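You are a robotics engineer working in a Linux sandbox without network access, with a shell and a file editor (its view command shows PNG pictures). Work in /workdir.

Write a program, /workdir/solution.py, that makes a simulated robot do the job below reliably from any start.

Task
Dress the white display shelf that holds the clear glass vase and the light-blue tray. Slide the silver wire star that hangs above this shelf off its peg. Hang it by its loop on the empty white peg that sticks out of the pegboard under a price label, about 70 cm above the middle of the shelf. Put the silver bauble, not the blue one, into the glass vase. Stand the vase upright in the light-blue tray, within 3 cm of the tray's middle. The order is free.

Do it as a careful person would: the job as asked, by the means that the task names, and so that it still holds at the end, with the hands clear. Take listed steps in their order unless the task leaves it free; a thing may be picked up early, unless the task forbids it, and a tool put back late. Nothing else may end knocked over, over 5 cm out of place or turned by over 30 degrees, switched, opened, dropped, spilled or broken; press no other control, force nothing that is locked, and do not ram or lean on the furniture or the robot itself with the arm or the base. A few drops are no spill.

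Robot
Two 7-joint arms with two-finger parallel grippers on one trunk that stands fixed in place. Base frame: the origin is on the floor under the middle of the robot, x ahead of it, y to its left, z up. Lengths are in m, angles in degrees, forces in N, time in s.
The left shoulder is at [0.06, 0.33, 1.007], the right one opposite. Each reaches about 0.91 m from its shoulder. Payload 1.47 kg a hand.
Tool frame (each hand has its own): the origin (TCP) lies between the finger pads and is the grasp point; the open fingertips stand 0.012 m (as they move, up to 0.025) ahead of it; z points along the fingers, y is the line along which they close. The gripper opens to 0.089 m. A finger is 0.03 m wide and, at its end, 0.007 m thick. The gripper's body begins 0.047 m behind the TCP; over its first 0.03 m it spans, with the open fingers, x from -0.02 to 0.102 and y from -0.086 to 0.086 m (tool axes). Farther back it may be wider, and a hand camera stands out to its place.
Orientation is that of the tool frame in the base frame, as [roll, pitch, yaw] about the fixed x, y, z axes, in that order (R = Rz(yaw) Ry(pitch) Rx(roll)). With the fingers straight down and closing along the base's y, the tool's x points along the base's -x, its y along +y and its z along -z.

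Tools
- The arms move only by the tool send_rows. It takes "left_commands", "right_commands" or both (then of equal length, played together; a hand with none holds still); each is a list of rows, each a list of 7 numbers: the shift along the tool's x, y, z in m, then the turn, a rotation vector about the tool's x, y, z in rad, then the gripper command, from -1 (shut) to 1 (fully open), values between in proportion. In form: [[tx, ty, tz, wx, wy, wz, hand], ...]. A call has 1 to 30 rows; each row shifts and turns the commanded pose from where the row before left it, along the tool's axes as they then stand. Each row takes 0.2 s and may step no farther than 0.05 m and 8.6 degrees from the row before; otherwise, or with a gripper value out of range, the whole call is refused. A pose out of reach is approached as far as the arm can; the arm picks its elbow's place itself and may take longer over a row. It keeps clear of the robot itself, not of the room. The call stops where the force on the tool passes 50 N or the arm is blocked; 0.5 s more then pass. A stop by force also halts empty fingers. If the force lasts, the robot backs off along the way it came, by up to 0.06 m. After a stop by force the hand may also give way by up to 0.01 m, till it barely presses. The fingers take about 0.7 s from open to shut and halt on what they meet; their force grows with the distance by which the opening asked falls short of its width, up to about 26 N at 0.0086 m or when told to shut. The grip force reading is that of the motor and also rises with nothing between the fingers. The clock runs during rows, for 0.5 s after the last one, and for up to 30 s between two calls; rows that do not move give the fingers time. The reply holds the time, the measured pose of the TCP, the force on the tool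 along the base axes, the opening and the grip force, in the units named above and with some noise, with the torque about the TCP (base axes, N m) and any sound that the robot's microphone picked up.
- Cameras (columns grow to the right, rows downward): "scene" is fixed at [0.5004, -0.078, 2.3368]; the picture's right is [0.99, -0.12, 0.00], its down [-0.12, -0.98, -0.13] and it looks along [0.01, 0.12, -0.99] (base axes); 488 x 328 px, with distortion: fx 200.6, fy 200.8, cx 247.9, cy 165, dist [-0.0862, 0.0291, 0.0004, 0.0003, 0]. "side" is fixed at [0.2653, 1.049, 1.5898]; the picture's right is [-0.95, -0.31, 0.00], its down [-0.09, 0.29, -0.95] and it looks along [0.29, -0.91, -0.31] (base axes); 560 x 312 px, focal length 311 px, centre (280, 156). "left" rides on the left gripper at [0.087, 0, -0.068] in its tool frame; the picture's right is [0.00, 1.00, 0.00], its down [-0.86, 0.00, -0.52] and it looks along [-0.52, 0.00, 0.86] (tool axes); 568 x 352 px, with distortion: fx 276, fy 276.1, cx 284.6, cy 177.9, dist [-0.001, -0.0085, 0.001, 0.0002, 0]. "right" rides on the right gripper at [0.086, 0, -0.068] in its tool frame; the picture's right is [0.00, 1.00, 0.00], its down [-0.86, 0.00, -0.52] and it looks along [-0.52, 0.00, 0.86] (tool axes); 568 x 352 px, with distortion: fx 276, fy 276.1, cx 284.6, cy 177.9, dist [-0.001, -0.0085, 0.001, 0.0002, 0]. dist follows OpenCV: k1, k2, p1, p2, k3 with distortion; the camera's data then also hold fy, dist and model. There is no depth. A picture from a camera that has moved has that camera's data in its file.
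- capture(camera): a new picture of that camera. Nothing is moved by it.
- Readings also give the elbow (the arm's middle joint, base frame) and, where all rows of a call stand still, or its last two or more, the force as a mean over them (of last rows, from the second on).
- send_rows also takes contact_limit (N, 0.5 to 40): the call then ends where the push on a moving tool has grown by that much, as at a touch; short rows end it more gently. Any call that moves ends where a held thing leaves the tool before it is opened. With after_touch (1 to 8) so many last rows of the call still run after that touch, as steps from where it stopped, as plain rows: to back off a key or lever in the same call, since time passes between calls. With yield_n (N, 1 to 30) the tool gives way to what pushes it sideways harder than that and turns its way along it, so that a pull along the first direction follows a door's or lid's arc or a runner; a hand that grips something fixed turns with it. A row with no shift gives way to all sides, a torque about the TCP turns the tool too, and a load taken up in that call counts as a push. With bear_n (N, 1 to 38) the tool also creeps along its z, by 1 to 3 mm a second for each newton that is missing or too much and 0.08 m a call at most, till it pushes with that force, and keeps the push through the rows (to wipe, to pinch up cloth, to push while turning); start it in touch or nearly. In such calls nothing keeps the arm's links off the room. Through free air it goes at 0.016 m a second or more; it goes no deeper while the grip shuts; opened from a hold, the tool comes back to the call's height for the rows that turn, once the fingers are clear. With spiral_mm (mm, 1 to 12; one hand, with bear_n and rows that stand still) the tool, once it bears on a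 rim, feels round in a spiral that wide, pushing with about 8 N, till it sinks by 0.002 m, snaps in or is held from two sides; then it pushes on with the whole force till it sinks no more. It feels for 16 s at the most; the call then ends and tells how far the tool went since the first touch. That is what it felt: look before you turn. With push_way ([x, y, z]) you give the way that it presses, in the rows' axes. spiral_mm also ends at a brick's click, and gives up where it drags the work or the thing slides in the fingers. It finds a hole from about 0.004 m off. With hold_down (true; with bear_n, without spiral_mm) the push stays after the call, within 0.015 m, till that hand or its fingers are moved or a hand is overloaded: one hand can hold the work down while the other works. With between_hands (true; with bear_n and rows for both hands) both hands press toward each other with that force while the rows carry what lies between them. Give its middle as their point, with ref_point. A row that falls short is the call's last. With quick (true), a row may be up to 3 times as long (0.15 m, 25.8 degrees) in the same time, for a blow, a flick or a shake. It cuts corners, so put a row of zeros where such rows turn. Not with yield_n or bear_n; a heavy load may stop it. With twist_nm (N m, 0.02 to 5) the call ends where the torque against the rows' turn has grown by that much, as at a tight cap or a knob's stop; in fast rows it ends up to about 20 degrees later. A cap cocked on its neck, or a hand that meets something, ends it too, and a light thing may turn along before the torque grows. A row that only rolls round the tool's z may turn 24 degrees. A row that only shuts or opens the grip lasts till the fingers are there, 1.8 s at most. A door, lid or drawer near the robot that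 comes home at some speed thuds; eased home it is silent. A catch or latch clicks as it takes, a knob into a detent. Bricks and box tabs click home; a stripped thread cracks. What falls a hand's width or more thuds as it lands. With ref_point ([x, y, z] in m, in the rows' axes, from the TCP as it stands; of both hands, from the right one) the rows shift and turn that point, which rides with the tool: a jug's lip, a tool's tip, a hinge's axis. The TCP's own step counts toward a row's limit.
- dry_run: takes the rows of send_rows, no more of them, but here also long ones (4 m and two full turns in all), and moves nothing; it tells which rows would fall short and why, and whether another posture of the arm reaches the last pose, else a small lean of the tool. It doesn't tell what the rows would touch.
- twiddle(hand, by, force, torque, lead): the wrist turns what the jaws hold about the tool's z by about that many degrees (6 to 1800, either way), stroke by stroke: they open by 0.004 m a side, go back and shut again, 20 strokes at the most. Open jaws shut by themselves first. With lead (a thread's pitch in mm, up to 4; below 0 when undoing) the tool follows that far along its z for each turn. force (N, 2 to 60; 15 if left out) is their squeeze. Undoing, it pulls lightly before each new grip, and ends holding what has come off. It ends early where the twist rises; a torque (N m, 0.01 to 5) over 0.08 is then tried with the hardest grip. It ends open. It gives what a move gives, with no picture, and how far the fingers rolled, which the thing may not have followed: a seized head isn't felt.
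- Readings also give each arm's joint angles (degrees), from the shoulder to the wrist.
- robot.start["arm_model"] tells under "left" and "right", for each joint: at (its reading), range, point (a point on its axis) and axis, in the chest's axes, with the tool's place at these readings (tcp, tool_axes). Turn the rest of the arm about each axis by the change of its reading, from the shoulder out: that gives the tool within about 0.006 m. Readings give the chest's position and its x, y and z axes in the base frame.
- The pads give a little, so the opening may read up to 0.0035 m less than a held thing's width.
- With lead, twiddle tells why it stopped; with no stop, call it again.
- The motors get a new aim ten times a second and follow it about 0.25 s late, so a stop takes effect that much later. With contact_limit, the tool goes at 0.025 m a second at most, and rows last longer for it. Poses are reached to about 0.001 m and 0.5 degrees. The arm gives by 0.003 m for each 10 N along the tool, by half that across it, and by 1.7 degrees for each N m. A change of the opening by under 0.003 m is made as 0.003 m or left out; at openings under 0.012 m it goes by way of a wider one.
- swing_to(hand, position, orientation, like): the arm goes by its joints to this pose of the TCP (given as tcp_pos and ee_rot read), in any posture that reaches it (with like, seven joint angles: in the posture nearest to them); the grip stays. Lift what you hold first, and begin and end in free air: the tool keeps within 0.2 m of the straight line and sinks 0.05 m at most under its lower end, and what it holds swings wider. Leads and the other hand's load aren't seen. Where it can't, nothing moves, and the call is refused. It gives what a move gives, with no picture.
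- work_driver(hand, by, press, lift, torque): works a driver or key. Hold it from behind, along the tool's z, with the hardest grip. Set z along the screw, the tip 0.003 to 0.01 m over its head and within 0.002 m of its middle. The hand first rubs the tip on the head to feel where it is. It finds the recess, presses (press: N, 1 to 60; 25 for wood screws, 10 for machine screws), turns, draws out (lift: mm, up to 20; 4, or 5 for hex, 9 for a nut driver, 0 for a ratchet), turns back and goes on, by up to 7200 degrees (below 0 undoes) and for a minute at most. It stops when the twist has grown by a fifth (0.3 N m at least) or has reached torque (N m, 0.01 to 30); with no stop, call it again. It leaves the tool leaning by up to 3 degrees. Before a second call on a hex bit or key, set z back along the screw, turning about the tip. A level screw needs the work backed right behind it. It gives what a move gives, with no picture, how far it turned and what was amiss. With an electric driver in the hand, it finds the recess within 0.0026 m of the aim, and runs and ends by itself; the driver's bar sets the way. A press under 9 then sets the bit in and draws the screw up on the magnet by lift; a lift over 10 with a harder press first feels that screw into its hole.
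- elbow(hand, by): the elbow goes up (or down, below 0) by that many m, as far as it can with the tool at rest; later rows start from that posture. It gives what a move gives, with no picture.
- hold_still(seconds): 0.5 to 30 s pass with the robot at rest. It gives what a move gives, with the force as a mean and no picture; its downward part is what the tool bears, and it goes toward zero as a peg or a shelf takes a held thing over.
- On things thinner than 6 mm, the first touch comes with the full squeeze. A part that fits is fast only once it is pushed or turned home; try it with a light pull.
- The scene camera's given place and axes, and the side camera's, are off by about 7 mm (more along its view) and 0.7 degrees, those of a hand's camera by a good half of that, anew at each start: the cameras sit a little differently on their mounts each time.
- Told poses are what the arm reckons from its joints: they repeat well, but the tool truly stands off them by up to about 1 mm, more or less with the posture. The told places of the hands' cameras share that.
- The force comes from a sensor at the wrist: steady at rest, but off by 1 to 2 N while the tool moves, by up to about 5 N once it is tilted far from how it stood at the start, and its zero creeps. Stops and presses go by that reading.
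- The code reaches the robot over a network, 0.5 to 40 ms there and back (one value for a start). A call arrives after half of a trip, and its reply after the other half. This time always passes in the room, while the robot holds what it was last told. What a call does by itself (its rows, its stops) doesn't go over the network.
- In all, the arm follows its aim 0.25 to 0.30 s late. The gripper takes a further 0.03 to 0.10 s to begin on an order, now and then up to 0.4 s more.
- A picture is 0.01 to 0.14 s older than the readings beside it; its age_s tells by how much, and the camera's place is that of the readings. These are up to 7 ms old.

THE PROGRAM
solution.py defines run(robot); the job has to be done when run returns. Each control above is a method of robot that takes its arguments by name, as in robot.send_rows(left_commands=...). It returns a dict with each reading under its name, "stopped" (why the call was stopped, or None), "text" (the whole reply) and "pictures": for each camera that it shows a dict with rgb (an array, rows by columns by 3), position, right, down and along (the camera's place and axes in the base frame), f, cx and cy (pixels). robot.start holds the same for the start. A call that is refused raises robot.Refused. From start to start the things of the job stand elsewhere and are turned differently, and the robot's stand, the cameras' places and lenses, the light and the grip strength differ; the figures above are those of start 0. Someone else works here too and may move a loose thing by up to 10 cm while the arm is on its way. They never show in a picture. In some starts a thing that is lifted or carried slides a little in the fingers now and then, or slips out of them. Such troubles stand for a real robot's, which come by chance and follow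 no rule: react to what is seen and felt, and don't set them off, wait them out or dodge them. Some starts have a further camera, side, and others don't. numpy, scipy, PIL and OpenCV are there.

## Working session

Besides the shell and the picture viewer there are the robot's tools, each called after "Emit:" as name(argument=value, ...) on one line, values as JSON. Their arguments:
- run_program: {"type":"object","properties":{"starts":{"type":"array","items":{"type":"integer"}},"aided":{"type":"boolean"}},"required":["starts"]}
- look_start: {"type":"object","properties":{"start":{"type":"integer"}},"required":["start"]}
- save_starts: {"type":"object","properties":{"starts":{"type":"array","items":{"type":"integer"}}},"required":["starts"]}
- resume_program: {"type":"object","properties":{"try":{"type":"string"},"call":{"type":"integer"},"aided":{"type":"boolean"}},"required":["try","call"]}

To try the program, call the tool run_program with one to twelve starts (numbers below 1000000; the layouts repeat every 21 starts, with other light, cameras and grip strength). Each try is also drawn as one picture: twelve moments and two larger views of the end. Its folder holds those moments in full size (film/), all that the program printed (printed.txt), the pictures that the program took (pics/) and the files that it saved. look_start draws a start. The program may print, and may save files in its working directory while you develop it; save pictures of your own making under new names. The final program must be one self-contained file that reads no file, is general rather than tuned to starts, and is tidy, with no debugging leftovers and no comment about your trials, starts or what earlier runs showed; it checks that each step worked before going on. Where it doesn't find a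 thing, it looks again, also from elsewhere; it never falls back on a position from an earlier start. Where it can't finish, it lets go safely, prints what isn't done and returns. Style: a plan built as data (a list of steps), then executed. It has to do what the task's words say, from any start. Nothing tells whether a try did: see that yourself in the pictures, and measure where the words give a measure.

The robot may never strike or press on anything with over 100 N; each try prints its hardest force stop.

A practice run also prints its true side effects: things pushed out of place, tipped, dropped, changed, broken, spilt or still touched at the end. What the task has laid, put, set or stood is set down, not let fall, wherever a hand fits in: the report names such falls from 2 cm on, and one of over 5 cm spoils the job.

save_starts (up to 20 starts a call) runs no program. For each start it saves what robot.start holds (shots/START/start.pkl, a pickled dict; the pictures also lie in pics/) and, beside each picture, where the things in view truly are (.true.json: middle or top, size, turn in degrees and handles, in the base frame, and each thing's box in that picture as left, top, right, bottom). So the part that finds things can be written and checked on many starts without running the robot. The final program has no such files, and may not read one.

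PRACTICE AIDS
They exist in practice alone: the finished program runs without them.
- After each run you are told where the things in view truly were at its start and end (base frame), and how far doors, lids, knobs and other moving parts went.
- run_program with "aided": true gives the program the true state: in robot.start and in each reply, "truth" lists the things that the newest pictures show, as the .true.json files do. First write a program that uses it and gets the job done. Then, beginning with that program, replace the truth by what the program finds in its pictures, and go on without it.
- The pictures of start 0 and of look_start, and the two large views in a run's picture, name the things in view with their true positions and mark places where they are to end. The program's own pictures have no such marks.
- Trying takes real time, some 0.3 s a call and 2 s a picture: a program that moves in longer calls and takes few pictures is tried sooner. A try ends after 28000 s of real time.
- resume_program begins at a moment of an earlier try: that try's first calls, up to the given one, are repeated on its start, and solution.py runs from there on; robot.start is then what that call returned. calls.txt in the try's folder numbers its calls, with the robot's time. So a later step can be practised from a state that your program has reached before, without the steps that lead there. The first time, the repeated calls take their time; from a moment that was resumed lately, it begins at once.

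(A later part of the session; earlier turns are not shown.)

```bash
cd /workdir && cat src/e_rig* src/f_shop*
```

```text
# ---------------------------------------------------------------- moving the arms

Route = namedtuple("Route", "cost poses")
Choice = namedtuple("Choice", "cost hand way poses")
NO_LOAD = np.zeros((0, 4))


def other(hand):
    return HANDS[hand == "left"]


def steps_between(a, b, pace, spin):
    return max(1, int(np.ceil(max(np.linalg.norm(b.p - a.p) / pace,
                                  angle_between(a.R, b.R) / spin) - 1e-6)))


def crowding(gaps, comfort=0.03):
    """A cost that grows as balls come nearer to obstacles than is comfortable."""
    return (np.maximum(0, 1 - gaps / comfort) ** 2).sum(-1)


def camera_pose(eye, target, top):
    """The tool pose whose camera sees target from eye, a little above the fingers."""
    right, down, ahead = (frame(target - eye, -np.asarray(top)) @ turn(UP, -90 * DEG)).T
    R = turn(right, -8 * DEG) @ np.column_stack([right, down, ahead]) @ CAMERA_AXES.T
    R = Rot.from_matrix(R).as_matrix()
    return Pose(eye - R @ CAMERA_PLACE, R)


class Rig:
    """The robot, with its latest readings and the room that it has to keep clear of."""

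    def __init__(self, robot):
        self.robot, self.readings = robot, robot.start
        self.arms = {hand: Arm(robot.start, hand) for hand in HANDS}
        self.asked = dict.fromkeys(HANDS, WIDE_OPEN)
        self.load = dict.fromkeys(HANDS, NO_LOAD)
        self.mounts = dict.fromkeys(HANDS, np.zeros(6))
        self.room = Room({"trunk": trunk(self.arms.values())})
        self.random = np.random.default_rng(0)

    def pose(self, hand):
        angles = self.readings[f"{hand}_ee_rot"]
        return Pose(np.array(self.readings[f"{hand}_tcp_pos"], float),
                    Rot.from_euler("xyz", angles, degrees=True).as_matrix())

    def posture(self, hand):
        return np.radians(self.readings[f"{hand}_joint angles"])

    def width(self, hand):
        return self.readings[f"{hand}_gripper_width"]

    def force(self, hand):
        self.readings = self.robot.hold_still(seconds=0.6)
        return np.array(self.readings.get(f"{hand}_mean force", self.readings[f"{hand}_force"]))

    def picture(self, hand):
        view = View(self.robot.capture(camera=hand)["pictures"][hand], hand, self.mounts[hand])
        for *centre, radius in self.load[hand]:
            view.hide(place(self.pose(hand), centre), radius)
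        return view

    def send(self, hand, moves, **options):
        command = 2 * self.asked[hand] / WIDE_OPEN - 1
        rows = [[*map(float, move), float(command)] for move in moves]
        try:
            self.readings = self.robot.send_rows(**{f"{hand}_commands": rows}, **options)
        except self.robot.Refused as refusal:
            raise Trouble(f"a move was refused: {refusal}") from refusal
        return self.readings["stopped"]

    def grip(self, hand, opening):
        self.asked[hand] = opening
        self.send(hand, [np.zeros(6)])
        return self.width(hand)

    def glide(self, hand, *poses, pace=0.03, touch=None):
        """Move in straight lines through the poses. With touch, tell whether one ended it."""
        moves, at = [], self.pose(hand)
        for pose in poses:
            n = steps_between(at, pose, pace, min(8 * DEG, pace * 250 * DEG))
            twist = Rot.from_matrix(at.R.T @ pose.R).as_rotvec() / n
            for k in range(n):
                R = at.R @ Rot.from_rotvec(twist * k).as_matrix()
                moves.append(np.r_[R.T @ (pose.p - at.p) / n, twist])
            at = pose
        options = {"contact_limit": touch} if touch else {}
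        for k in range(0, len(moves), 30):
            stopped = self.send(hand, moves[k:k + 30], **options)
            if stopped and touch:
                return True
            if stopped:
                raise Trouble(f"the {hand} arm was stopped: {stopped}")
        now = self.pose(hand)
        if np.linalg.norm(now.p - at.p) > 0.012 or angle_between(now.R, at.R) > 5 * DEG:
            raise Trouble(f"the {hand} arm fell short of its aim")
        return False

    def surroundings(self, hand, room=None):
        rods = self.arms[other(hand)].rods(self.posture(other(hand)))
        return (room or self.room).plus(other_arm=rods)

    def balls(self, hand, opening=None):
        return np.vstack([hand_balls(self.width(hand) if opening is None else opening),
                          self.load[hand]])

    def gaps(self, hand, q, room, balls):
        """For each posture, how far each ball of the arm, hand and load is from touching."""
        arm = self.arms[hand]
        tcp, rot, points, _ = arm.forward(q)
        centres = balls[:, :3] @ rot.transpose(0, 2, 1) + tcp[:, None]
        upper_arm = rod_distance(centres, arm.shoulder, points[:, 2:3]) - 0.08 - balls[:, 3]
        return np.hstack([np.minimum(room.gaps(centres, balls[:, 3]), upper_arm),
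                          room.gaps(*arm.links(q))])

    def rehearse(self, hand, q, p, R, room, balls, margin):
        """Follow straight lines through poses (p, R) from postures q, many at once.

        Gives the indices of those that get through, their last postures and their costs.
        """
        arm, alive = self.arms[hand], np.arange(len(q))
        gaps, slack = self.gaps(hand, q, room, balls), arm.slack(q)
        margin = np.minimum(margin, gaps.min(1) - 0.002)
        least_slack = np.minimum(9 * DEG, slack - DEG)
        gaps, slack = np.ones_like(gaps), np.ones_like(slack)
        for leg in range(p.shape[1] - 1):
            shift = p[:, leg + 1] - p[:, leg]
            twist = Rot.from_matrix(np.swapaxes(R[:, leg], 1, 2) @ R[:, leg + 1]).as_rotvec()
            steps = np.ceil(np.maximum(np.linalg.norm(shift, axis=1) / 0.03,
                                       np.linalg.norm(twist, axis=1) / (8 * DEG)))
            for k in itertools.count(1):
                i = alive[steps[alive] >= k]
                if not len(i):
                    break
                share = (k / steps[i])[:, None]
                aim = R[i, leg] @ Rot.from_rotvec(twist[i] * share).as_matrix()
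                after, ok = arm.solve(p[i, leg] + shift[i] * share, aim, q[i], 3)
                ok &= np.abs(after - q[i]).max(1) < 22 * DEG
                q[i], slack[i] = after, np.minimum(slack[i], arm.slack(after))
                gaps[i] = np.minimum(gaps[i], self.gaps(hand, after, room, balls))
                ok &= (slack[i] > least_slack[i]) & (gaps[i].min(1) > margin[i])
                alive = np.setdiff1d(alive, i[~ok])
        cost = crowding(gaps) + np.maximum(0, 2.5 - slack / (10 * DEG)) + arm.awkwardness(q)
        return alive, q[alive], cost[alive]

    def ways(self, hand, p, R, spread):
        """Ways to poses (p, R) through two poses between, bent at random by about spread."""
        arm, now, n = self.arms[hand], self.posture(hand), len(p)
        seeds = np.where(self.random.random((n, 1)) < 0.4, now, (arm.low + arm.high) / 2)
        seeds += self.random.normal(0, 1, (n, 7)) * [0.5, 0.4, 0.5, 0.3, 0.5, 0.6, 1.0]
        goal, ok = arm.solve(p, R, seeds, 20, ease=0.1)
        knots = np.linspace(np.tile(now, (n, 1)), goal, 4, axis=1)
        bend = self.random.normal(0, 1, (n, 1, 7)) + self.random.normal(0, 0.6, (n, 2, 7))
        knots[:, 1:3] += bend * spread * self.random.random((n, 1, 1))
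        tcp, rot, _, _ = arm.forward(knots.reshape(-1, 7))
        tcp, rot = tcp.reshape(n, 4, 3), rot.reshape(n, 4, 3, 3)
        tcp[:, 3], rot[:, 3] = p, R
        length = np.linalg.norm(np.diff(knots, axis=1), axis=2).sum(1)
        return np.flatnonzero(ok), tcp, rot, length

    def screen(self, hand, routes, room, balls):
        """The routes' poses as arrays, and a lower bound on the cost of each."""
        p = np.array([[pose.p for pose in route.poses] for route in routes])
        R = np.array([[pose.R for pose in route.poses] for route in routes])
        stretch = np.linalg.norm(p - HAND_LENGTH * R[..., 2] - self.arms[hand].shoulder, axis=2).max(1)
        least = np.full(len(routes), np.inf)
        i = np.flatnonzero(stretch < REACH)
        gaps = room.gaps(balls[:, :3] @ np.swapaxes(R[i], -1, -2) + p[i, :, None], balls[:, 3]).min(1)
        least[i] = np.where(gaps.min(1) > 0.002, crowding(gaps), np.inf)
        return p, R, least + [route.cost for route in routes]

    def choose(self, hand, routes, touching=(), opening=None, room=None):
        """The best of the routes for this arm, with a free way to its first pose, or None.

        Along the route itself, the things named in touching don't count as obstacles.
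        """
        room, balls = self.surroundings(hand, room), self.balls(hand, opening)
        at_work, now = room.without(*touching), self.posture(hand)
        p, R, least = self.screen(hand, routes, at_work, balls)
        first = balls[:, :3] @ np.swapaxes(R[:, 0], 1, 2) + p[:, :1]
        margins = np.minimum(0.015, room.gaps(first, balls[:, 3]).min(1) - 0.002)
        least[margins <= 0] = np.inf
        order = np.argsort(least)[:np.isfinite(least).sum()]
        best = None
        for spread, k in itertools.product((0.4, 0.8), range(0, min(len(order), 400), 40)):
            if best and best.cost < least[order[k]] + 2.5 + k / 40:
                continue
            index = np.resize(order[k:k + 40], 400)
            i, way_p, way_R, length = self.ways(hand, p[index, 0], R[index, 0], spread)
            j, q, cost = self.rehearse(hand, np.tile(now, (len(i), 1)), way_p[i], way_R[i],
                                       room, balls, margins[index[i]])
            i = i[j]
            j, _, more = self.rehearse(hand, q, p[index[i]], R[index[i]], at_work, balls, 0.002)
            i = i[j]
            total = [routes[n].cost for n in index[i]] + 0.2 * length[i] + 0.5 * cost[j] + more
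            if len(i) and (not best or total.min() < best.cost):
                i = i[np.argmin(total)]
                way = [Pose(*pose) for pose in zip(way_p[i, 1:], way_R[i, 1:])]
                best = Choice(total.min(), hand, way, routes[index[i]].poses)
        return best

    def choose_among(self, hands, routes, **options):
        choices = [self.choose(hand, routes, **options) for hand in hands if routes]
        return min(filter(None, choices), key=lambda choice: choice.cost, default=None)

    def go_on(self, hand, routes, touching=()):
        """The poses of the best route that begins about where the hand is, or None."""
        now, room = self.pose(hand), self.surroundings(hand).without(*touching)
        routes = [Route(cost + angle_between(now.R, poses[0].R) / (3 * DEG), [now, *poses])
                  for cost, poses in routes if np.linalg.norm(poses[0].p - now.p) < 0.03
                  and angle_between(now.R, poses[0].R) < 12 * DEG]
        if not routes:
            return None
        p, R, least = self.screen(hand, routes, room, self.balls(hand))
        i = np.flatnonzero(np.isfinite(least))
        q = np.tile(self.posture(hand), (len(i), 1))
        j, _, cost = self.rehearse(hand, q, p[i], R[i], room, self.balls(hand), 0.002)
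        costs = cost + [routes[n].cost for n in i[j]]
        return routes[i[j][np.argmin(costs)]].poses[1:] if len(j) else None

    def travel(self, choice):
        """Bring the arm to the first pose of the chosen route."""
        self.glide(choice.hand, *choice.way, pace=0.045)

    def look(self, hands, target, offset, top=None):
        """A view of target from about that offset, or None if no camera can be brought there.

        If top is given, that direction is to point up in the picture.
        """
        target, offset, routes = np.array(target, float), np.array(offset, float), []
        blinds = self.surroundings(hands[0], Room()) if len(hands) == 1 else Room()
        for stray in np.linspace(0, 1, 200) ** 0.7:
            miss = self.random.normal(0, 0.3 * stray, 3)
            roll = self.random.normal(0, 0.7 * stray)
            eye = target + offset + np.linalg.norm(offset) * miss
            up = self.random.normal(size=3) if top is None else turn(offset, roll) @ top
            hidden = blinds.gaps(np.linspace(eye, target, 12)[:-2], 0.0).min() < 0.02
            cost = 8 * np.linalg.norm(miss) + 5 * hidden + (0 if top is None else abs(roll))
            routes.append(Route(cost, [camera_pose(eye, target, up)]))
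        choice = self.choose_among(hands, routes)
        if choice:
            self.travel(choice)
        return choice and self.picture(choice.hand)

    def park(self, hand, rest):
        """Bring the hand to about that place, out of the other one's way."""
        if np.linalg.norm(self.pose(hand).p - rest) > 0.15:
            misses = self.random.normal(0, 0.04, (80, 3))
            fingers = unit(AHEAD - UP) + self.random.normal(0, 0.3, (80, 3))
            routes = [Route(10 * np.linalg.norm(miss), [Pose(rest + miss, frame(z, AHEAD + UP))])
                      for miss, z in zip(misses, fingers)]
            choice = self.choose(hand, routes)
            if choice:
                self.travel(choice)
# ---------------------------------------------------------------- knowing the shelf

LOOSE = ("vase", "tray", "silver bauble", "blue bauble")
FROM_ABOVE = ((-0.14, 0.0, 0.32), (-0.2, 0.18, 0.26), (-0.2, -0.18, 0.26))
FROM_AHEAD = ((-0.26, -0.16, 0.04), (-0.26, 0.16, 0.04), (-0.3, 0.0, 0.12))


def obstacles(name, pose, wall):
    """Boxes and rods that cover a thing."""
    p = pose.p
    if name == "vase":
        return [(p + 0.05 * UP, p + 0.2 * UP, 0.078),
                (p + (-0.048, -0.048, 0.2), p + (0.048, 0.048, VASE_HEIGHT))]
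    if name == "tray":
        return [(a, b, 0.006) for a, b in closed(place(pose, TRAY_CORNERS) + 0.006 * UP)]
    if name == "star":
        corners = place(pose, grid((-0.04, 0.04), (-0.2, 0.2), (-0.17, 0.27)))
        return [(corners.min(0), corners.max(0))]
    if name.endswith("peg"):
        return [(p + a, p + b, 0.008) for a, b in peg_wires(wall.x - p[0])]
    return [(p, p + 0.015 * UP, BAUBLE_RADIUS)]


def furniture(wall, middle):
    """The pegboard, the shelves and the neighbouring goods around a shelf with that middle."""
    x, z, edge = wall.x, wall.shelf, middle - BAY_EDGE
    return {"board": [((x, -2, 0), (x + 1, 2, 3))],
            "shelf": [((x - SHELF_DEPTH, -2, 0), (x, 2, z)), ((x - 0.52, -2, 0), (x, 2, z - 0.07))],
            "pictures": [((x - 0.35, -2, z + 0.84), (x, 2, 3))],
            "next bay": [((x - 0.35, -2, 0), (x, edge, z + 0.26)),
                         ((x - 0.41, -2, 0), (x, edge, z + 0.23)),
                         ((x - 0.35, -2, 0), (x, edge - 0.04, 3))]}


class Things(dict):
    """The poses of the things that have been found, by name."""

    def __missing__(self, name):
        raise Trouble(f"the {name} hasn't been found")


class Shop:
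    """Where the shelf and the things are, and the looks that keep this up to date."""

    def __init__(self, rig):
        self.rig, self.wall, self.things = rig, None, Things()

    def note(self, name, pose):
        self.things[name] = pose
        self.rig.room = self.rig.room.plus(**{name: obstacles(name, pose, self.wall)})

    def forget(self, name):
        self.things.pop(name, None)
        self.rig.room = self.rig.room.without(name)

    def keep_off(self, depth, height):
        """Keep the arms that far from the pegboard, up to that height above the shelf."""
        x, z = self.wall
        self.rig.room = self.rig.room.plus(unseen=[((x - depth, -2, 0), (x, 2, z + height))])

    def rest(self, hand):
        side = np.sign(self.rig.arms[hand].shoulder[1])
        self.rig.park(hand, np.array([min(self.wall.x - 0.46, 0.33), 0.55 * side, self.wall.shelf + 0.42]))

    def looks(self, *requests):
        """Views for the requests that can be met, each taken only when it is asked for."""
        return filter(None, (self.rig.look(*request) for request in requests))

    def find(self, name, views, more, near=None):
        """Find a thing in the views, taking further ones from more while it doesn't show.

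        A faint sighting will do where it is just at the place that was expected.
        """
        finder, enough = FINDERS[name]
        views = list(views)
        for extra in itertools.chain([[]], ([view] for view in more)):
            views += extra
            for chosen in filter(None, [views] + [extra] * (len(views) > 1)):
                pose, score = finder(chosen, self.wall, near)
                expected = near and pose and np.linalg.norm(pose.p - near.p) < 0.004
                if score >= (enough / 2 if expected else enough):
                    self.note(name, pose)
                    return pose
        raise Trouble(f"the {name} isn't to be seen")

    def spot(self, name, hands=HANDS, views=()):
        """Find a thing again near where it was, with the views at hand or new ones by the hands."""
        near = self.things[name]
        target = near.p + 0.1 * UP * (name in ("vase", "star"))
        offsets = FROM_AHEAD if name == "star" else FROM_ABOVE
        return self.find(name, views, self.looks(*[(hands, target, offset) for offset in offsets]), near)

    def survey(self):
        views = self.find_wall()
        self.find_star_and_pegs(views)
        self.scan_shelf(LOOSE)

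    def find_wall(self):
        """Measure the pegboard, the shelf's height and the cameras' mounts. Gives the views."""
        rig = self.rig
        first = [rig.picture(hand) for hand in HANDS]
        for raises in itertools.count():
            strength, board = max((guess_board(view, np.arange(0.55, 1.1, 0.002)) for view in first),
                                  key=lambda guess: guess[0])
            if strength > 40:
                break
            if raises == 3:
                raise Trouble("the pegboard isn't to be seen")
            for hand in HANDS:
                p, R = rig.pose(hand)
                rig.glide(hand, Pose(p - 0.02 * AHEAD, turn(LEFT, -15 * DEG) @ R))
                first.append(rig.picture(hand))
        x, z = self.wall = Wall(board[0], shelf_height(first, board[0]))
        rig.room = rig.room.plus(**furniture(self.wall, -1.0))
        self.keep_off(0.35, 2.0)
        for hand in HANDS:
            excess = rig.pose(hand).p[0] - (x - 0.44)
            if excess > 0:
                rig.glide(hand, shifted(rig.pose(hand), -excess * AHEAD))
        left, right = ["left"], ["right"]
        requests = [(left, (x - 0.2, 0.40, z + 0.54), (-0.30, -0.22, 0.08), UP - 2 * LEFT),
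                    (left, (x - 0.2, 0.42, z + 0.52), (-0.34, 0.0, 0.15), UP),
                    (left, (x - 0.2, 0.36, z + 0.56), (-0.28, 0.27, 0.0), UP),
                    (right, (x - 0.1, -0.2, z + 0.35), (-0.38, 0.0, 0.2), UP + 2 * LEFT),
                    (right, (x - 0.12, 0.03, z + 0.66), (-0.34, -0.3, 0.0), UP),
                    (right, (x - 0.12, 0.03, z + 0.66), (-0.33, -0.1, -0.25))]
        views = []
        for last in (False, False, True):
            views += self.looks(*requests)
            try:
                rig.mounts, board = calibrate(first + views, x)
                break
            except Trouble:
                if last:
                    raise
                requests = [request[:3] for request in requests]
        self.wall = Wall(board[0], shelf_height(first + views, board[0]))
        return views

    def find_star_and_pegs(self, views):
        x, z = self.wall
        more = self.looks(*[(HANDS, (x - 0.2, y, z + 0.5), offset)
                            for offset in FROM_AHEAD for y in (0.4, 0.0, -0.4)])
        loop = self.find("star", views, more).p + STAR_APEX
        ys = np.arange(-0.6, 0.8, 0.004)
        rods = find_rods(views, self.wall, ys[np.abs(ys - loop[1]) > 0.15],
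                         z + PEG_HEIGHT + np.arange(-0.05, 0.05, 0.004), 8)
        self.note("old peg", Pose(np.r_[x - 0.33, loop[1:]], np.eye(3)))
        for rod, last in zip(rods, [False] * (len(rods) - 1) + [True]):
            self.note("new peg", Pose(np.r_[x - 0.33, rod.pose.p[1:]], np.eye(3)))
            self.rig.room = self.rig.room.plus(**furniture(self.wall, rod.pose.p[1]))
            self.keep_off(0.33, 0.3)
            try:
                self.measure_peg("new peg", ["right"], (-0.17, -0.17, -0.06), (-0.17, 0.0, -0.18))
                break
            except Trouble:
                if last:
                    raise
        self.measure_peg("old peg", ["left"], (-0.26, 0.26, 0.03), (-0.3, -0.14, -0.16))

    def measure_peg(self, name, hands, *offsets):
        near = self.things[name]
        target = np.r_[self.wall.x - 0.17, near.p[1:]]
        views = list(self.looks(*[(hands, target, offset) for offset in offsets]))
        more = self.looks(*[(HANDS, target, (-0.28, y, z)) for y, z in ((0.14, -0.15), (-0.22, 0.04))])
        self.find(name, views, more, near)

    def scan_shelf(self, names):
        """Look along the whole shelf for these things.

        One that doesn't show counts as not found, but the arms still keep off its last place.
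        """
        (x, z), middle = self.wall, self.things["new peg"].p[1]
        self.keep_off(0.33, 0.3)
        views = list(self.looks(
            (["left"], (x - 0.16, middle + 0.28, z), (-0.24, 0.1, 0.3)),
            *[(["right"], (x - 0.16, middle + y, z + 0.1), (-0.1, 0.0, 0.42), AHEAD)
              for y in (0.03, -0.2, -0.4)]))
        more = self.looks(*[(HANDS, (x - 0.16, middle + y, z + 0.05), offset)
                            for offset in FROM_ABOVE[:2] for y in (0.35, 0.1, -0.15, -0.4)])
        for name, spare in zip(names, itertools.tee(more, len(names))):
            try:
                self.find(name, views, spare)
            except Trouble:
                self.things.pop(name, None)
        if "vase" in self.things:
            self.rig.room = self.rig.room.without("unseen")
```

```bash
cd /workdir && cat src/g_routes*; cat src/i_plan*
```

```text
# ---------------------------------------------------------------- grasps and paths

Grasp = namedtuple("Grasp", "cost pose")
RIM_OPENING, WIRE_OPENING, BAUBLE_OPENING = 0.03, 0.018, 0.08
STAR_AND_PEGS = ("star", "old peg", "new peg")
VASE_LIFT = 0.025
VASE_BALLS = np.array([[0, 0, 0.03, 0.062], [0, 0, 0.09, 0.067], [0, 0, 0.15, 0.072],
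                       [0, 0, 0.208, 0.076]])


def carrying(grasps, paths, back):
    """Tool routes that take a thing with each grasp along each path, with approach and retreat."""
    routes = []
    for grasp, path in itertools.product(grasps, paths):
        tools = [compose(pose, grasp.pose) for pose in path.poses]
        routes.append(Route(grasp.cost + path.cost, [backed(tools[0], back), *tools, backed(tools[-1], back)]))
    return routes


def path_gaps(room, points, radii, poses):
    """How near each of a thing's balls comes to an obstacle along a path."""
    stops = [place(pose, points) for pose in poses]
    swept = np.vstack([np.linspace(a, b, 12) for a, b in zip(stops, stops[1:])])
    return room.gaps(swept, radii).min(0)


def vase_grasps():
    """Pinches on each wall just under the rim, with the fingers along the wall."""
    (belly, low), (rim, high) = ((VASE_INSIDE + VASE_OUTSIDE)[1:] / 2) * [np.cos(30 * DEG), 1]
    grasps = []
    for wall, side, tilt in itertools.product(range(6), (-1, 1), (0, -10, 10, -20, 20)):
        out = turn(UP, (30 + 60 * wall) * DEG) @ AHEAD
        down = unit((belly - rim) * out + (low - high) * UP)
        R = frame(down, side * np.cross(UP, out)) @ turn(LEFT, tilt * DEG)
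        grasps.append(Grasp((tilt / 10) ** 2, Pose(rim * out + high * UP + 0.008 * down, R)))
    return grasps


def vase_paths(room, start, goal, lifted=False):
    """Ways for the vase, close above the shelf, from a pose to a place, ending turned any way."""
    room, paths = room.without("vase", "tray", "shelf"), []
    yaw = np.arctan2(start.R[1, 0], start.R[0, 0])
    height = goal[2] + VASE_LIFT
    over, above = np.r_[start.p[:2], height], np.r_[goal[:2], height]
    for swerve, rise in [(0, 0), (0.05, 0), (-0.05, 0), (0.1, 0), (-0.1, 0), (0, 0.1)]:
        places = [over + rise * UP, (over + above) / 2 + swerve * AHEAD + rise * UP,
                  above + rise * UP, above, goal]
        gap = path_gaps(room, VASE_BALLS[:, :3], VASE_BALLS[:, 3],
                        [Pose(p, np.eye(3)) for p in places[:3]]).min()
        ends = room.gaps(VASE_BALLS[:, :3] + np.array([over, goal])[:, None], VASE_BALLS[:, 3]).min()
        if gap > min(0.015, ends - 0.002):
            for spin in np.arange(-60, 61, 15) * DEG:
                turns = [turn(UP, yaw + share * spin) for share in (0, 0.5, 1, 1, 1)]
                cost = 10 * abs(swerve) + 80 * rise + abs(spin)
                paths.append(Route(cost, [start, *map(Pose, places, turns)]))
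    return paths


def downward_frames():
    """Tool orientations with the fingers pointing down or slantwise down, closing level."""
    frames = []
    for tilt, heading, side in itertools.product((5, 20, 35, 50, 62), range(0, 360, 15), (-1, 1)):
        level = turn(UP, heading * DEG) @ AHEAD
        frames.append(frame(np.sin(tilt * DEG) * level - np.cos(tilt * DEG) * UP, side * (level + UP)))
    return frames


def bauble_routes(middle):
    """Hand routes that come down on a bauble, grasp it and lift it a little."""
    routes = []
    for R in downward_frames():
        grasp = backed(Pose(middle, R), 0.006)
        routes.append(Route(0.0, [backed(grasp, 0.07), grasp, shifted(grasp, 0.04 * UP)]))
    return routes


def release_routes(mouth, held, cap):
    """Hand routes that bring a bauble down to the vase's mouth, as near as the fingers allow.

    Held is the bauble's middle in the tool frame, and cap the way its cap points there.
    """
    routes, balls = [], np.vstack([hand_balls(2 * BAUBLE_RADIUS), hand_balls(BAUBLE_OPENING)])
    for R in downward_frames():
        lowest = ((balls[:, :3] - held) @ R[2] - balls[:, 3]).min()
        release = Pose(mouth + (0.006 - lowest) * UP - R @ held, R)
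        askew = 0 if cap is None else np.arccos(np.clip(R[2] @ cap, -1, 1))
        routes.append(Route((askew / (25 * DEG)) ** 2, [shifted(release, 0.04 * UP), release]))
    return routes


def star_grasps():
    """Pinches on the two upright spokes, just under the wires that cross them."""
    spoke = turn(AHEAD, STAR_LEAN) @ UP
    return [Grasp(0.0, Pose(0.052 * spoke - 0.005 * AHEAD, frame(AHEAD, side * spoke))) for side in (-1, 1)]


def by_the_eye(eye, R):
    """The star's pose with the widest part of its loop at that place."""
    return Pose(eye - R @ STAR_EYE, R)


def star_exits(star, peg):
    """Poses that lift the star on a peg and slide it off, with the peg's tip passing the loop's eye."""
    eye, tip = place(star, STAR_EYE), peg.p + PEG_TIP
    return [by_the_eye(np.r_[x, eye[1], tip[2]], star.R) for x in (eye[0], tip[0] - 0.025)]


def star_entries(room, wall, peg):
    """Paths that thread the star's loop over a peg's tip and let it down, clear of what stands below."""
    room, paths = room.without(*STAR_AND_PEGS), []
    tip, points = peg.p + PEG_TIP, along(star_wires()[:10], 0.01)[0]
    for depth, roll, yaw in itertools.product(np.arange(0.04, wall.x - peg.p[0] - 0.05, 0.02),
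                                              (0, -7, 7, -14, 14), (0, -15, 15)):
        R = turn(UP, yaw * DEG) @ turn(AHEAD, roll * DEG)
        seat = peg.p + depth * AHEAD
        poses = [by_the_eye(tip - 0.045 * AHEAD, R), by_the_eye(np.r_[peg.p[:2], tip[2]], R),
                 by_the_eye(seat + 0.004 * UP, R), by_the_eye(seat, np.eye(3)),
                 Pose(seat - STAR_APEX, np.eye(3))]
        gap = path_gaps(room, points, STAR_WIRE / 2, poses).min()
        cost = 10 * depth + abs(roll) / 10 + abs(yaw) / 10 + 12 * max(0, 1 - gap / 0.03) ** 2
        paths.append(Route(cost, poses))
    return sorted(paths, key=lambda path: path.cost)[:30]


def star_crossings(start, entries):
    """Paths that take the star from in front of one peg across to the start of each entry."""
    paths = []
    for entry, swing in itertools.product(entries, (0, -20, 20, -40)):
        first = entry.poses[0]
        front = np.r_[min(start.p[0], first.p[0]), (start.p[1] + first.p[1]) / 2, start.p[2]]
        above = np.r_[first.p[:2], start.p[2]]
        poses = [start, Pose(front, turn(UP, swing * DEG)), Pose(above, first.R), *entry.poses]
        paths.append(Route(entry.cost + abs(swing) / 30, poses))
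    return paths
# ---------------------------------------------------------------- the plan

Task = namedtuple("Task", "goal fetch deliver check search put_back waits")
ROUNDS, TRIES = 2, 3


def make_plan(job):
    """The star waits for the rest: on its new peg it is in the way of what goes into the tray."""
    return [
        Task("put the silver bauble into the vase",
             fetch=[job.clear_hands, job.take_bauble],
             deliver=[job.let_bauble_into_vase],
             check=job.check_bauble,
             search=[partial(job.shop.scan_shelf, LOOSE)],
             put_back=job.put_bauble_back, waits=False),
        Task("stand the vase in the middle of the tray",
             fetch=[job.clear_hands, job.take_vase],
             deliver=[job.carry_vase_to_tray, job.set_vase_down],
             check=job.check_vase,
             search=[partial(job.shop.scan_shelf, ("vase", "tray", "blue bauble"))],
             put_back=job.put_vase_back, waits=False),
        Task("hang the star on the empty peg",
             fetch=[job.clear_hands, job.take_star],
             deliver=[job.slide_star_off, job.hang_star],
             check=job.check_star,
             search=[],
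             put_back=job.put_star_back, waits=True),
    ]


def succeeds(*steps):
    """Run steps until one has trouble, and tell whether all went well."""
    try:
        for step in steps:
            step()
    except Trouble as trouble:
        print(f"Trouble: {trouble}.")
        return False
    return True


def carry_out(job, task):
    """Try a task a few times, and leave nothing in the hands."""
    for _ in range(TRIES):
        if succeeds(*([] if job.hold else task.fetch), *task.deliver, task.check):
            return True
        succeeds(job.let_go_if_lost)
        if not job.hold and succeeds(*task.search, task.check):
            return True
    for last_resort in (task.put_back, job.put_down):
        if job.hold:
            succeeds(last_resort)
    return False


def run(robot):
    job = Job(robot)
    undone = make_plan(job)
    if succeeds(job.shop.survey):
        for rounds_left in reversed(range(ROUNDS)):
            for task in list(undone):
                waiting = task.waits and rounds_left and len(undone) > 1
                if not waiting and carry_out(job, task):
                    undone.remove(task)
        succeeds(job.clear_hands)
    for task in undone:
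        print(f"Not done: {task.goal}.")
```

```bash
cd /workdir && cat src/h_job*
```

```text
# ---------------------------------------------------------------- the steps of the job

Hold = namedtuple("Hold", "hand name grasp home")
OPENINGS = {"vase": RIM_OPENING, "star": WIRE_OPENING, "silver bauble": BAUBLE_OPENING}
LEAST_WIDTHS = {"vase": 0.001, "star": 0.001, "silver bauble": 0.045}


class Job:
    """The steps. Each one checks its own result and raises Trouble if that isn't right."""

    def __init__(self, robot):
        self.rig = Rig(robot)
        self.shop = Shop(self.rig)
        self.things = self.shop.things
        self.hold = None

    # Taking and carrying.

    def clear_hands(self):
        for hand in HANDS:
            self.shop.rest(hand)
            if self.rig.asked[hand] < WIDE_OPEN:
                self.rig.grip(hand, WIDE_OPEN)

    def reach(self, name, hands, opening, routes, touching):
        """Bring a hand in front of a thing, following the thing if it was moved meanwhile."""
        rig = self.rig
        for _ in range(4):
            choice = rig.choose_among(hands, routes(), touching=touching, opening=opening)
            if not choice:
                for hand in hands:
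                    self.shop.rest(hand)
                choice = rig.choose_among(hands, routes(), touching=touching, opening=opening)
            if not choice:
                raise Trouble(f"no hand can get at the {name}")
            hand = choice.hand
            if opening is not None:
                rig.grip(hand, opening)
            rig.travel(choice)
            self.shop.spot(name, [other(hand)], [rig.picture(hand)])
            self.shop.rest(other(hand))
            poses = rig.go_on(hand, routes(), touching)
            if poses:
                return hand, poses
        raise Trouble(f"the {name} isn't where the hand comes for it")

    def seize(self, name, hands, routes, touching):
        """Move in and shut the fingers. Gives the force on the hand while it was still empty."""
        rig = self.rig
        hand, (before, grasp, *_) = self.reach(name, hands, OPENINGS[name], routes, touching)
        rig.glide(hand, before)
        empty = rig.force(hand)
        if rig.glide(hand, grasp, pace=0.005, touch=4):
            rig.glide(hand, before, pace=0.01)
            raise Trouble(f"the fingers met something on their way to the {name}")
        rig.grip(hand, 0.0)
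        home = self.things[name]
        self.hold = Hold(hand, name, compose(inverse(home), grasp), home)
        if not self.holding():
            raise Trouble(f"the fingers have shut without the {name}")
        return empty

    def holding(self):
        return bool(self.hold) and self.rig.width(self.hold.hand) > LEAST_WIDTHS[self.hold.name]

    def weigh(self, empty, weight):
        """Make sure that the lifted thing hangs on the hand."""
        hand, name, _, home = self.hold
        if empty[2] - self.rig.force(hand)[2] < weight / 2:
            self.carry(home, pace=0.003, touch=4)
            self.release()
            raise Trouble(f"the {name} hasn't come up with the hand")

    def carried(self):
        """Where the held thing is now."""
        hand, name, grasp, _ = self.hold
        self.shop.note(name, compose(self.rig.pose(hand), inverse(grasp)))
        return self.things[name]

    def carry(self, *poses, **options):
        """Move the held thing through these poses of its own."""
        hand, name, grasp, _ = self.hold
        touched = self.rig.glide(hand, *[compose(pose, grasp) for pose in poses], **options)
        self.carried()
        if not self.holding():
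            raise Trouble(f"the {name} has slipped out of the fingers")
        return touched

    def pick_path(self, paths, touching):
        """The best of the held thing's paths that the arm can follow from where it is."""
        hand, name, grasp, _ = self.hold
        routes = [Route(cost, poses[1:]) for cost, poses in carrying([Grasp(0, grasp)], paths, 0.06)]
        tools = self.rig.go_on(hand, routes, touching)
        if not tools:
            raise Trouble(f"there is no free way for the {name}")
        return [compose(tool, inverse(grasp)) for tool in tools[:-1]]

    def regard(self, shape, views, free):
        """See how the held thing sits in the fingers now, from the first view that shows it."""
        hand, name, _, _ = self.hold
        tool, expected = self.rig.pose(hand), self.carried()
        for view in views:
            pose, score = find_held([view], self.shop.wall, shape, expected, tool, free)
            if score > 0.25:
                self.hold = self.hold._replace(grasp=compose(inverse(pose), tool))
                return self.carried()
        raise Trouble(f"the {name} isn't to be seen in the hand")

    def release(self):
        """Open the fingers and draw them back."""
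        rig, (hand, name, _, _) = self.rig, self.hold
        rig.grip(hand, OPENINGS[name])
        self.hold, rig.load[hand] = None, NO_LOAD
        rig.glide(hand, backed(rig.pose(hand), 0.06), pace=0.005, touch=5)

    # The bauble.

    def mouth(self):
        return self.things["vase"].p + VASE_HEIGHT * UP

    def take_bauble(self):
        rig, name = self.rig, "silver bauble"
        releases = release_routes(self.mouth(), 0.006 * UP, None)
        hands = [hand for hand in HANDS if rig.choose(hand, releases, ["vase"], BAUBLE_OPENING)]
        self.seize(name, hands, lambda: bauble_routes(self.things[name].p), [name])
        hand, _, grasp, home = self.hold
        if abs(rig.width(hand) - 2 * BAUBLE_RADIUS) > 0.004:
            self.release()
            raise Trouble("the bauble isn't well between the fingers")
        self.carry(shifted(home, 0.04 * UP), pace=0.01)
        rig.load[hand] = np.array([[*inverse(grasp).p, BAUBLE_RADIUS + 0.002]])
        self.shop.forget(name)

    def let_bauble_into_vase(self):
        hand, held = self.hold.hand, inverse(self.hold.grasp)
        _, poses = self.reach("vase", [hand], None,
                              lambda: release_routes(self.mouth(), held.p, held.R[:, 2]), ["vase"])
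        if self.rig.glide(hand, *poses, pace=0.005, touch=4):
            self.rig.glide(hand, poses[0], pace=0.01)
            raise Trouble("the hand met the vase")
        if not self.holding():
            raise Trouble("the bauble has slipped out of the fingers")
        self.release()

    def put_bauble_back(self):
        hand, _, grasp, home = self.hold
        tool = compose(home, grasp)
        self.shop.rest(hand)
        choice = self.rig.choose(hand, [Route(0.0, [shifted(tool, 0.04 * UP)])])
        if not choice:
            raise Trouble("there is no free way back for the bauble")
        self.rig.travel(choice)
        self.put_down()

    def look_into_vase(self):
        target = self.things["vase"].p + 0.12 * UP
        views = list(self.shop.looks((HANDS, target, (-0.01, 0.0, 0.36)), (HANDS, target, (-0.09, 0.0, 0.34))))
        self.shop.spot("vase", HANDS, views)
        return views

    def check_bauble(self):
        loose = self.things.get("silver bauble")
        if loose and level_distance(loose, self.things["vase"]) > BAUBLE_RADIUS:
            raise Trouble("the bauble lies on the shelf")
        views = self.look_into_vase()
        vase, tray = self.things["vase"], self.things.get("tray")
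        if not shows_bauble(views, vase, on_blue=tray and level_distance(vase, tray) < 0.05):
            raise Trouble("no bauble shows in the vase")
        self.shop.forget("silver bauble")

    # The vase.

    def tray_floor(self):
        return self.things["tray"].p + TRAY_FLOOR * UP

    def take_vase(self):
        def routes():
            paths = vase_paths(self.rig.room, self.things["vase"], self.tray_floor())
            return carrying(vase_grasps(), paths, 0.06)

        empty = self.seize("vase", HANDS, routes, ["vase"])
        self.carry(shifted(self.hold.home, 0.015 * UP), pace=0.005)
        self.weigh(empty, VASE_WEIGHT)

    def carry_vase(self, goal):
        """Bring the vase, upright, to just above a place."""
        path = self.pick_path(vase_paths(self.rig.room, self.carried(), goal), ["vase"])
        self.carry(*path[1:-1], pace=0.02)

    def carry_vase_to_tray(self):
        rig, hand = self.rig, self.hold.hand
        for _ in range(5):
            self.carry_vase(self.tray_floor())
            view = rig.picture(hand)
            more = self.shop.looks(*[([other(hand)], self.carried().p + 0.1 * UP, offset)
                                     for offset in FROM_ABOVE])
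            vase = self.regard(VASE, itertools.chain([view], more), np.ones(6))
            self.shop.spot("tray", [other(hand)], [view])
            if level_distance(vase, self.things["tray"]) < 0.005 and vase.R[2, 2] > np.cos(3 * DEG):
                return
        raise Trouble("the vase doesn't come to rest over the tray's middle")

    def set_vase_down(self):
        vase, floor = self.carried(), self.tray_floor()[2]
        if not self.carry(Pose(np.r_[vase.p[:2], floor - 0.015], vase.R), pace=0.002, touch=5):
            raise Trouble("the vase has met no floor")
        if self.carried().p[2] > floor + 0.008:
            raise Trouble("the vase has met something above the tray's floor")
        self.release()

    def put_vase_back(self):
        self.carry_vase(self.hold.home.p)
        self.put_down()

    def check_vase(self):
        tray = self.shop.spot("tray", HANDS, self.look_into_vase())
        if level_distance(self.things["vase"], tray) > 0.02:
            raise Trouble("the vase doesn't stand in the tray's middle")

    # The star.

    def entries(self, peg):
        return star_entries(self.rig.room, self.shop.wall, self.things[peg])

    def peg_at(self, star):
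        """The peg that is nearest to the star's loop."""
        loop = place(star, STAR_EYE)
        return min((self.things[name] for name in STAR_AND_PEGS[1:]), key=lambda peg: abs(peg.p - loop)[1])

    def take_star(self):
        def routes():
            star = self.things["star"]
            lifted, free = star_exits(star, self.peg_at(star))
            paths = [Route(cost, [star, lifted, *poses])
                     for cost, poses in star_crossings(free, self.entries("new peg"))]
            return carrying(star_grasps(), paths, 0.07)

        empty = self.seize("star", HANDS, routes, STAR_AND_PEGS)
        self.carry(shifted(self.hold.home, 0.012 * UP), pace=0.004)
        self.weigh(empty, STAR_WEIGHT)

    def regard_star(self):
        hand = other(self.hold.hand)
        side = np.sign(self.rig.arms[hand].shoulder[1])
        target = place(self.carried(), 0.08 * UP)
        views = self.shop.looks(*[([hand], target, (-0.24, 0.27 * side, z), UP) for z in (0.08, 0.2, -0.05)])
        self.regard(STAR, views, [1, 0, 1, 0, 1, 0])

    def ease_star(self, *poses):
        """Move the star gently through poses. At a touch, back off a little and give False."""
        start = self.carried()
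        if not self.carry(*poses, pace=0.01, touch=3):
            return True
        star = self.carried()
        back = start.p - star.p
        self.carry(shifted(star, back * 0.008 / max(np.linalg.norm(back), 0.008)))
        return False

    def slide_star_off(self):
        """Free the star from the peg that it is on or at, if any."""
        for _ in range(3):
            star = self.carried()
            peg, eye = self.peg_at(star), place(star, STAR_EYE)
            if abs(eye - peg.p)[1] > 0.05 or eye[0] < peg.p[0] + PEG_TIP[0] - 0.015:
                return
            if not self.ease_star(*star_exits(star, peg)):
                self.regard_star()
        raise Trouble("the star keeps catching on the peg")

    def bring_star_before(self, peg):
        """Take the star to the front of a peg. Gives the poses that thread it on from there."""
        self.shop.rest(other(self.hold.hand))
        path = self.pick_path(star_crossings(self.carried(), self.entries(peg)), STAR_AND_PEGS)
        if not self.ease_star(*path[1:4]):
            self.ease_star(shifted(self.carried(), -0.02 * AHEAD))
            raise Trouble("the star has met something on its way")
        return path[4:]

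    def hang_star(self, peg="new peg"):
        rig, hand = self.rig, self.hold.hand
        self.bring_star_before(peg)
        self.regard_star()
        *way, seat = self.bring_star_before(peg)
        if not self.ease_star(*way):
            raise Trouble("the star's loop has met the peg")
        free = rig.force(hand)
        for height in np.arange(0.008, -0.012, -0.001):
            self.carry(shifted(seat, height * UP))
            if rig.force(hand)[2] - free[2] > 0.4 * STAR_WEIGHT:
                return self.release()
        raise Trouble("the peg doesn't take the star's weight")

    def put_star_back(self):
        self.slide_star_off()
        self.hang_star("old peg")

    def check_star(self):
        off = place(self.shop.spot("star"), STAR_APEX) - self.things["new peg"].p
        if off[0] < 0 or np.linalg.norm(off[1:]) > 0.012:
            raise Trouble("the star doesn't hang on the empty peg")

    # After trouble.

    def put_down(self):
        """Lower what the hand holds until it rests on something, and let go of it."""
        tool = self.rig.pose(self.hold.hand)
        lowest = Pose(np.r_[tool.p[:2], self.shop.wall.shelf], tool.R)
        self.rig.glide(self.hold.hand, lowest, pace=0.003, touch=4)
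        self.release()

    def let_go_if_lost(self):
        """Take back a hand that has lost its thing."""
        if self.hold and not self.holding():
            self.release()
```

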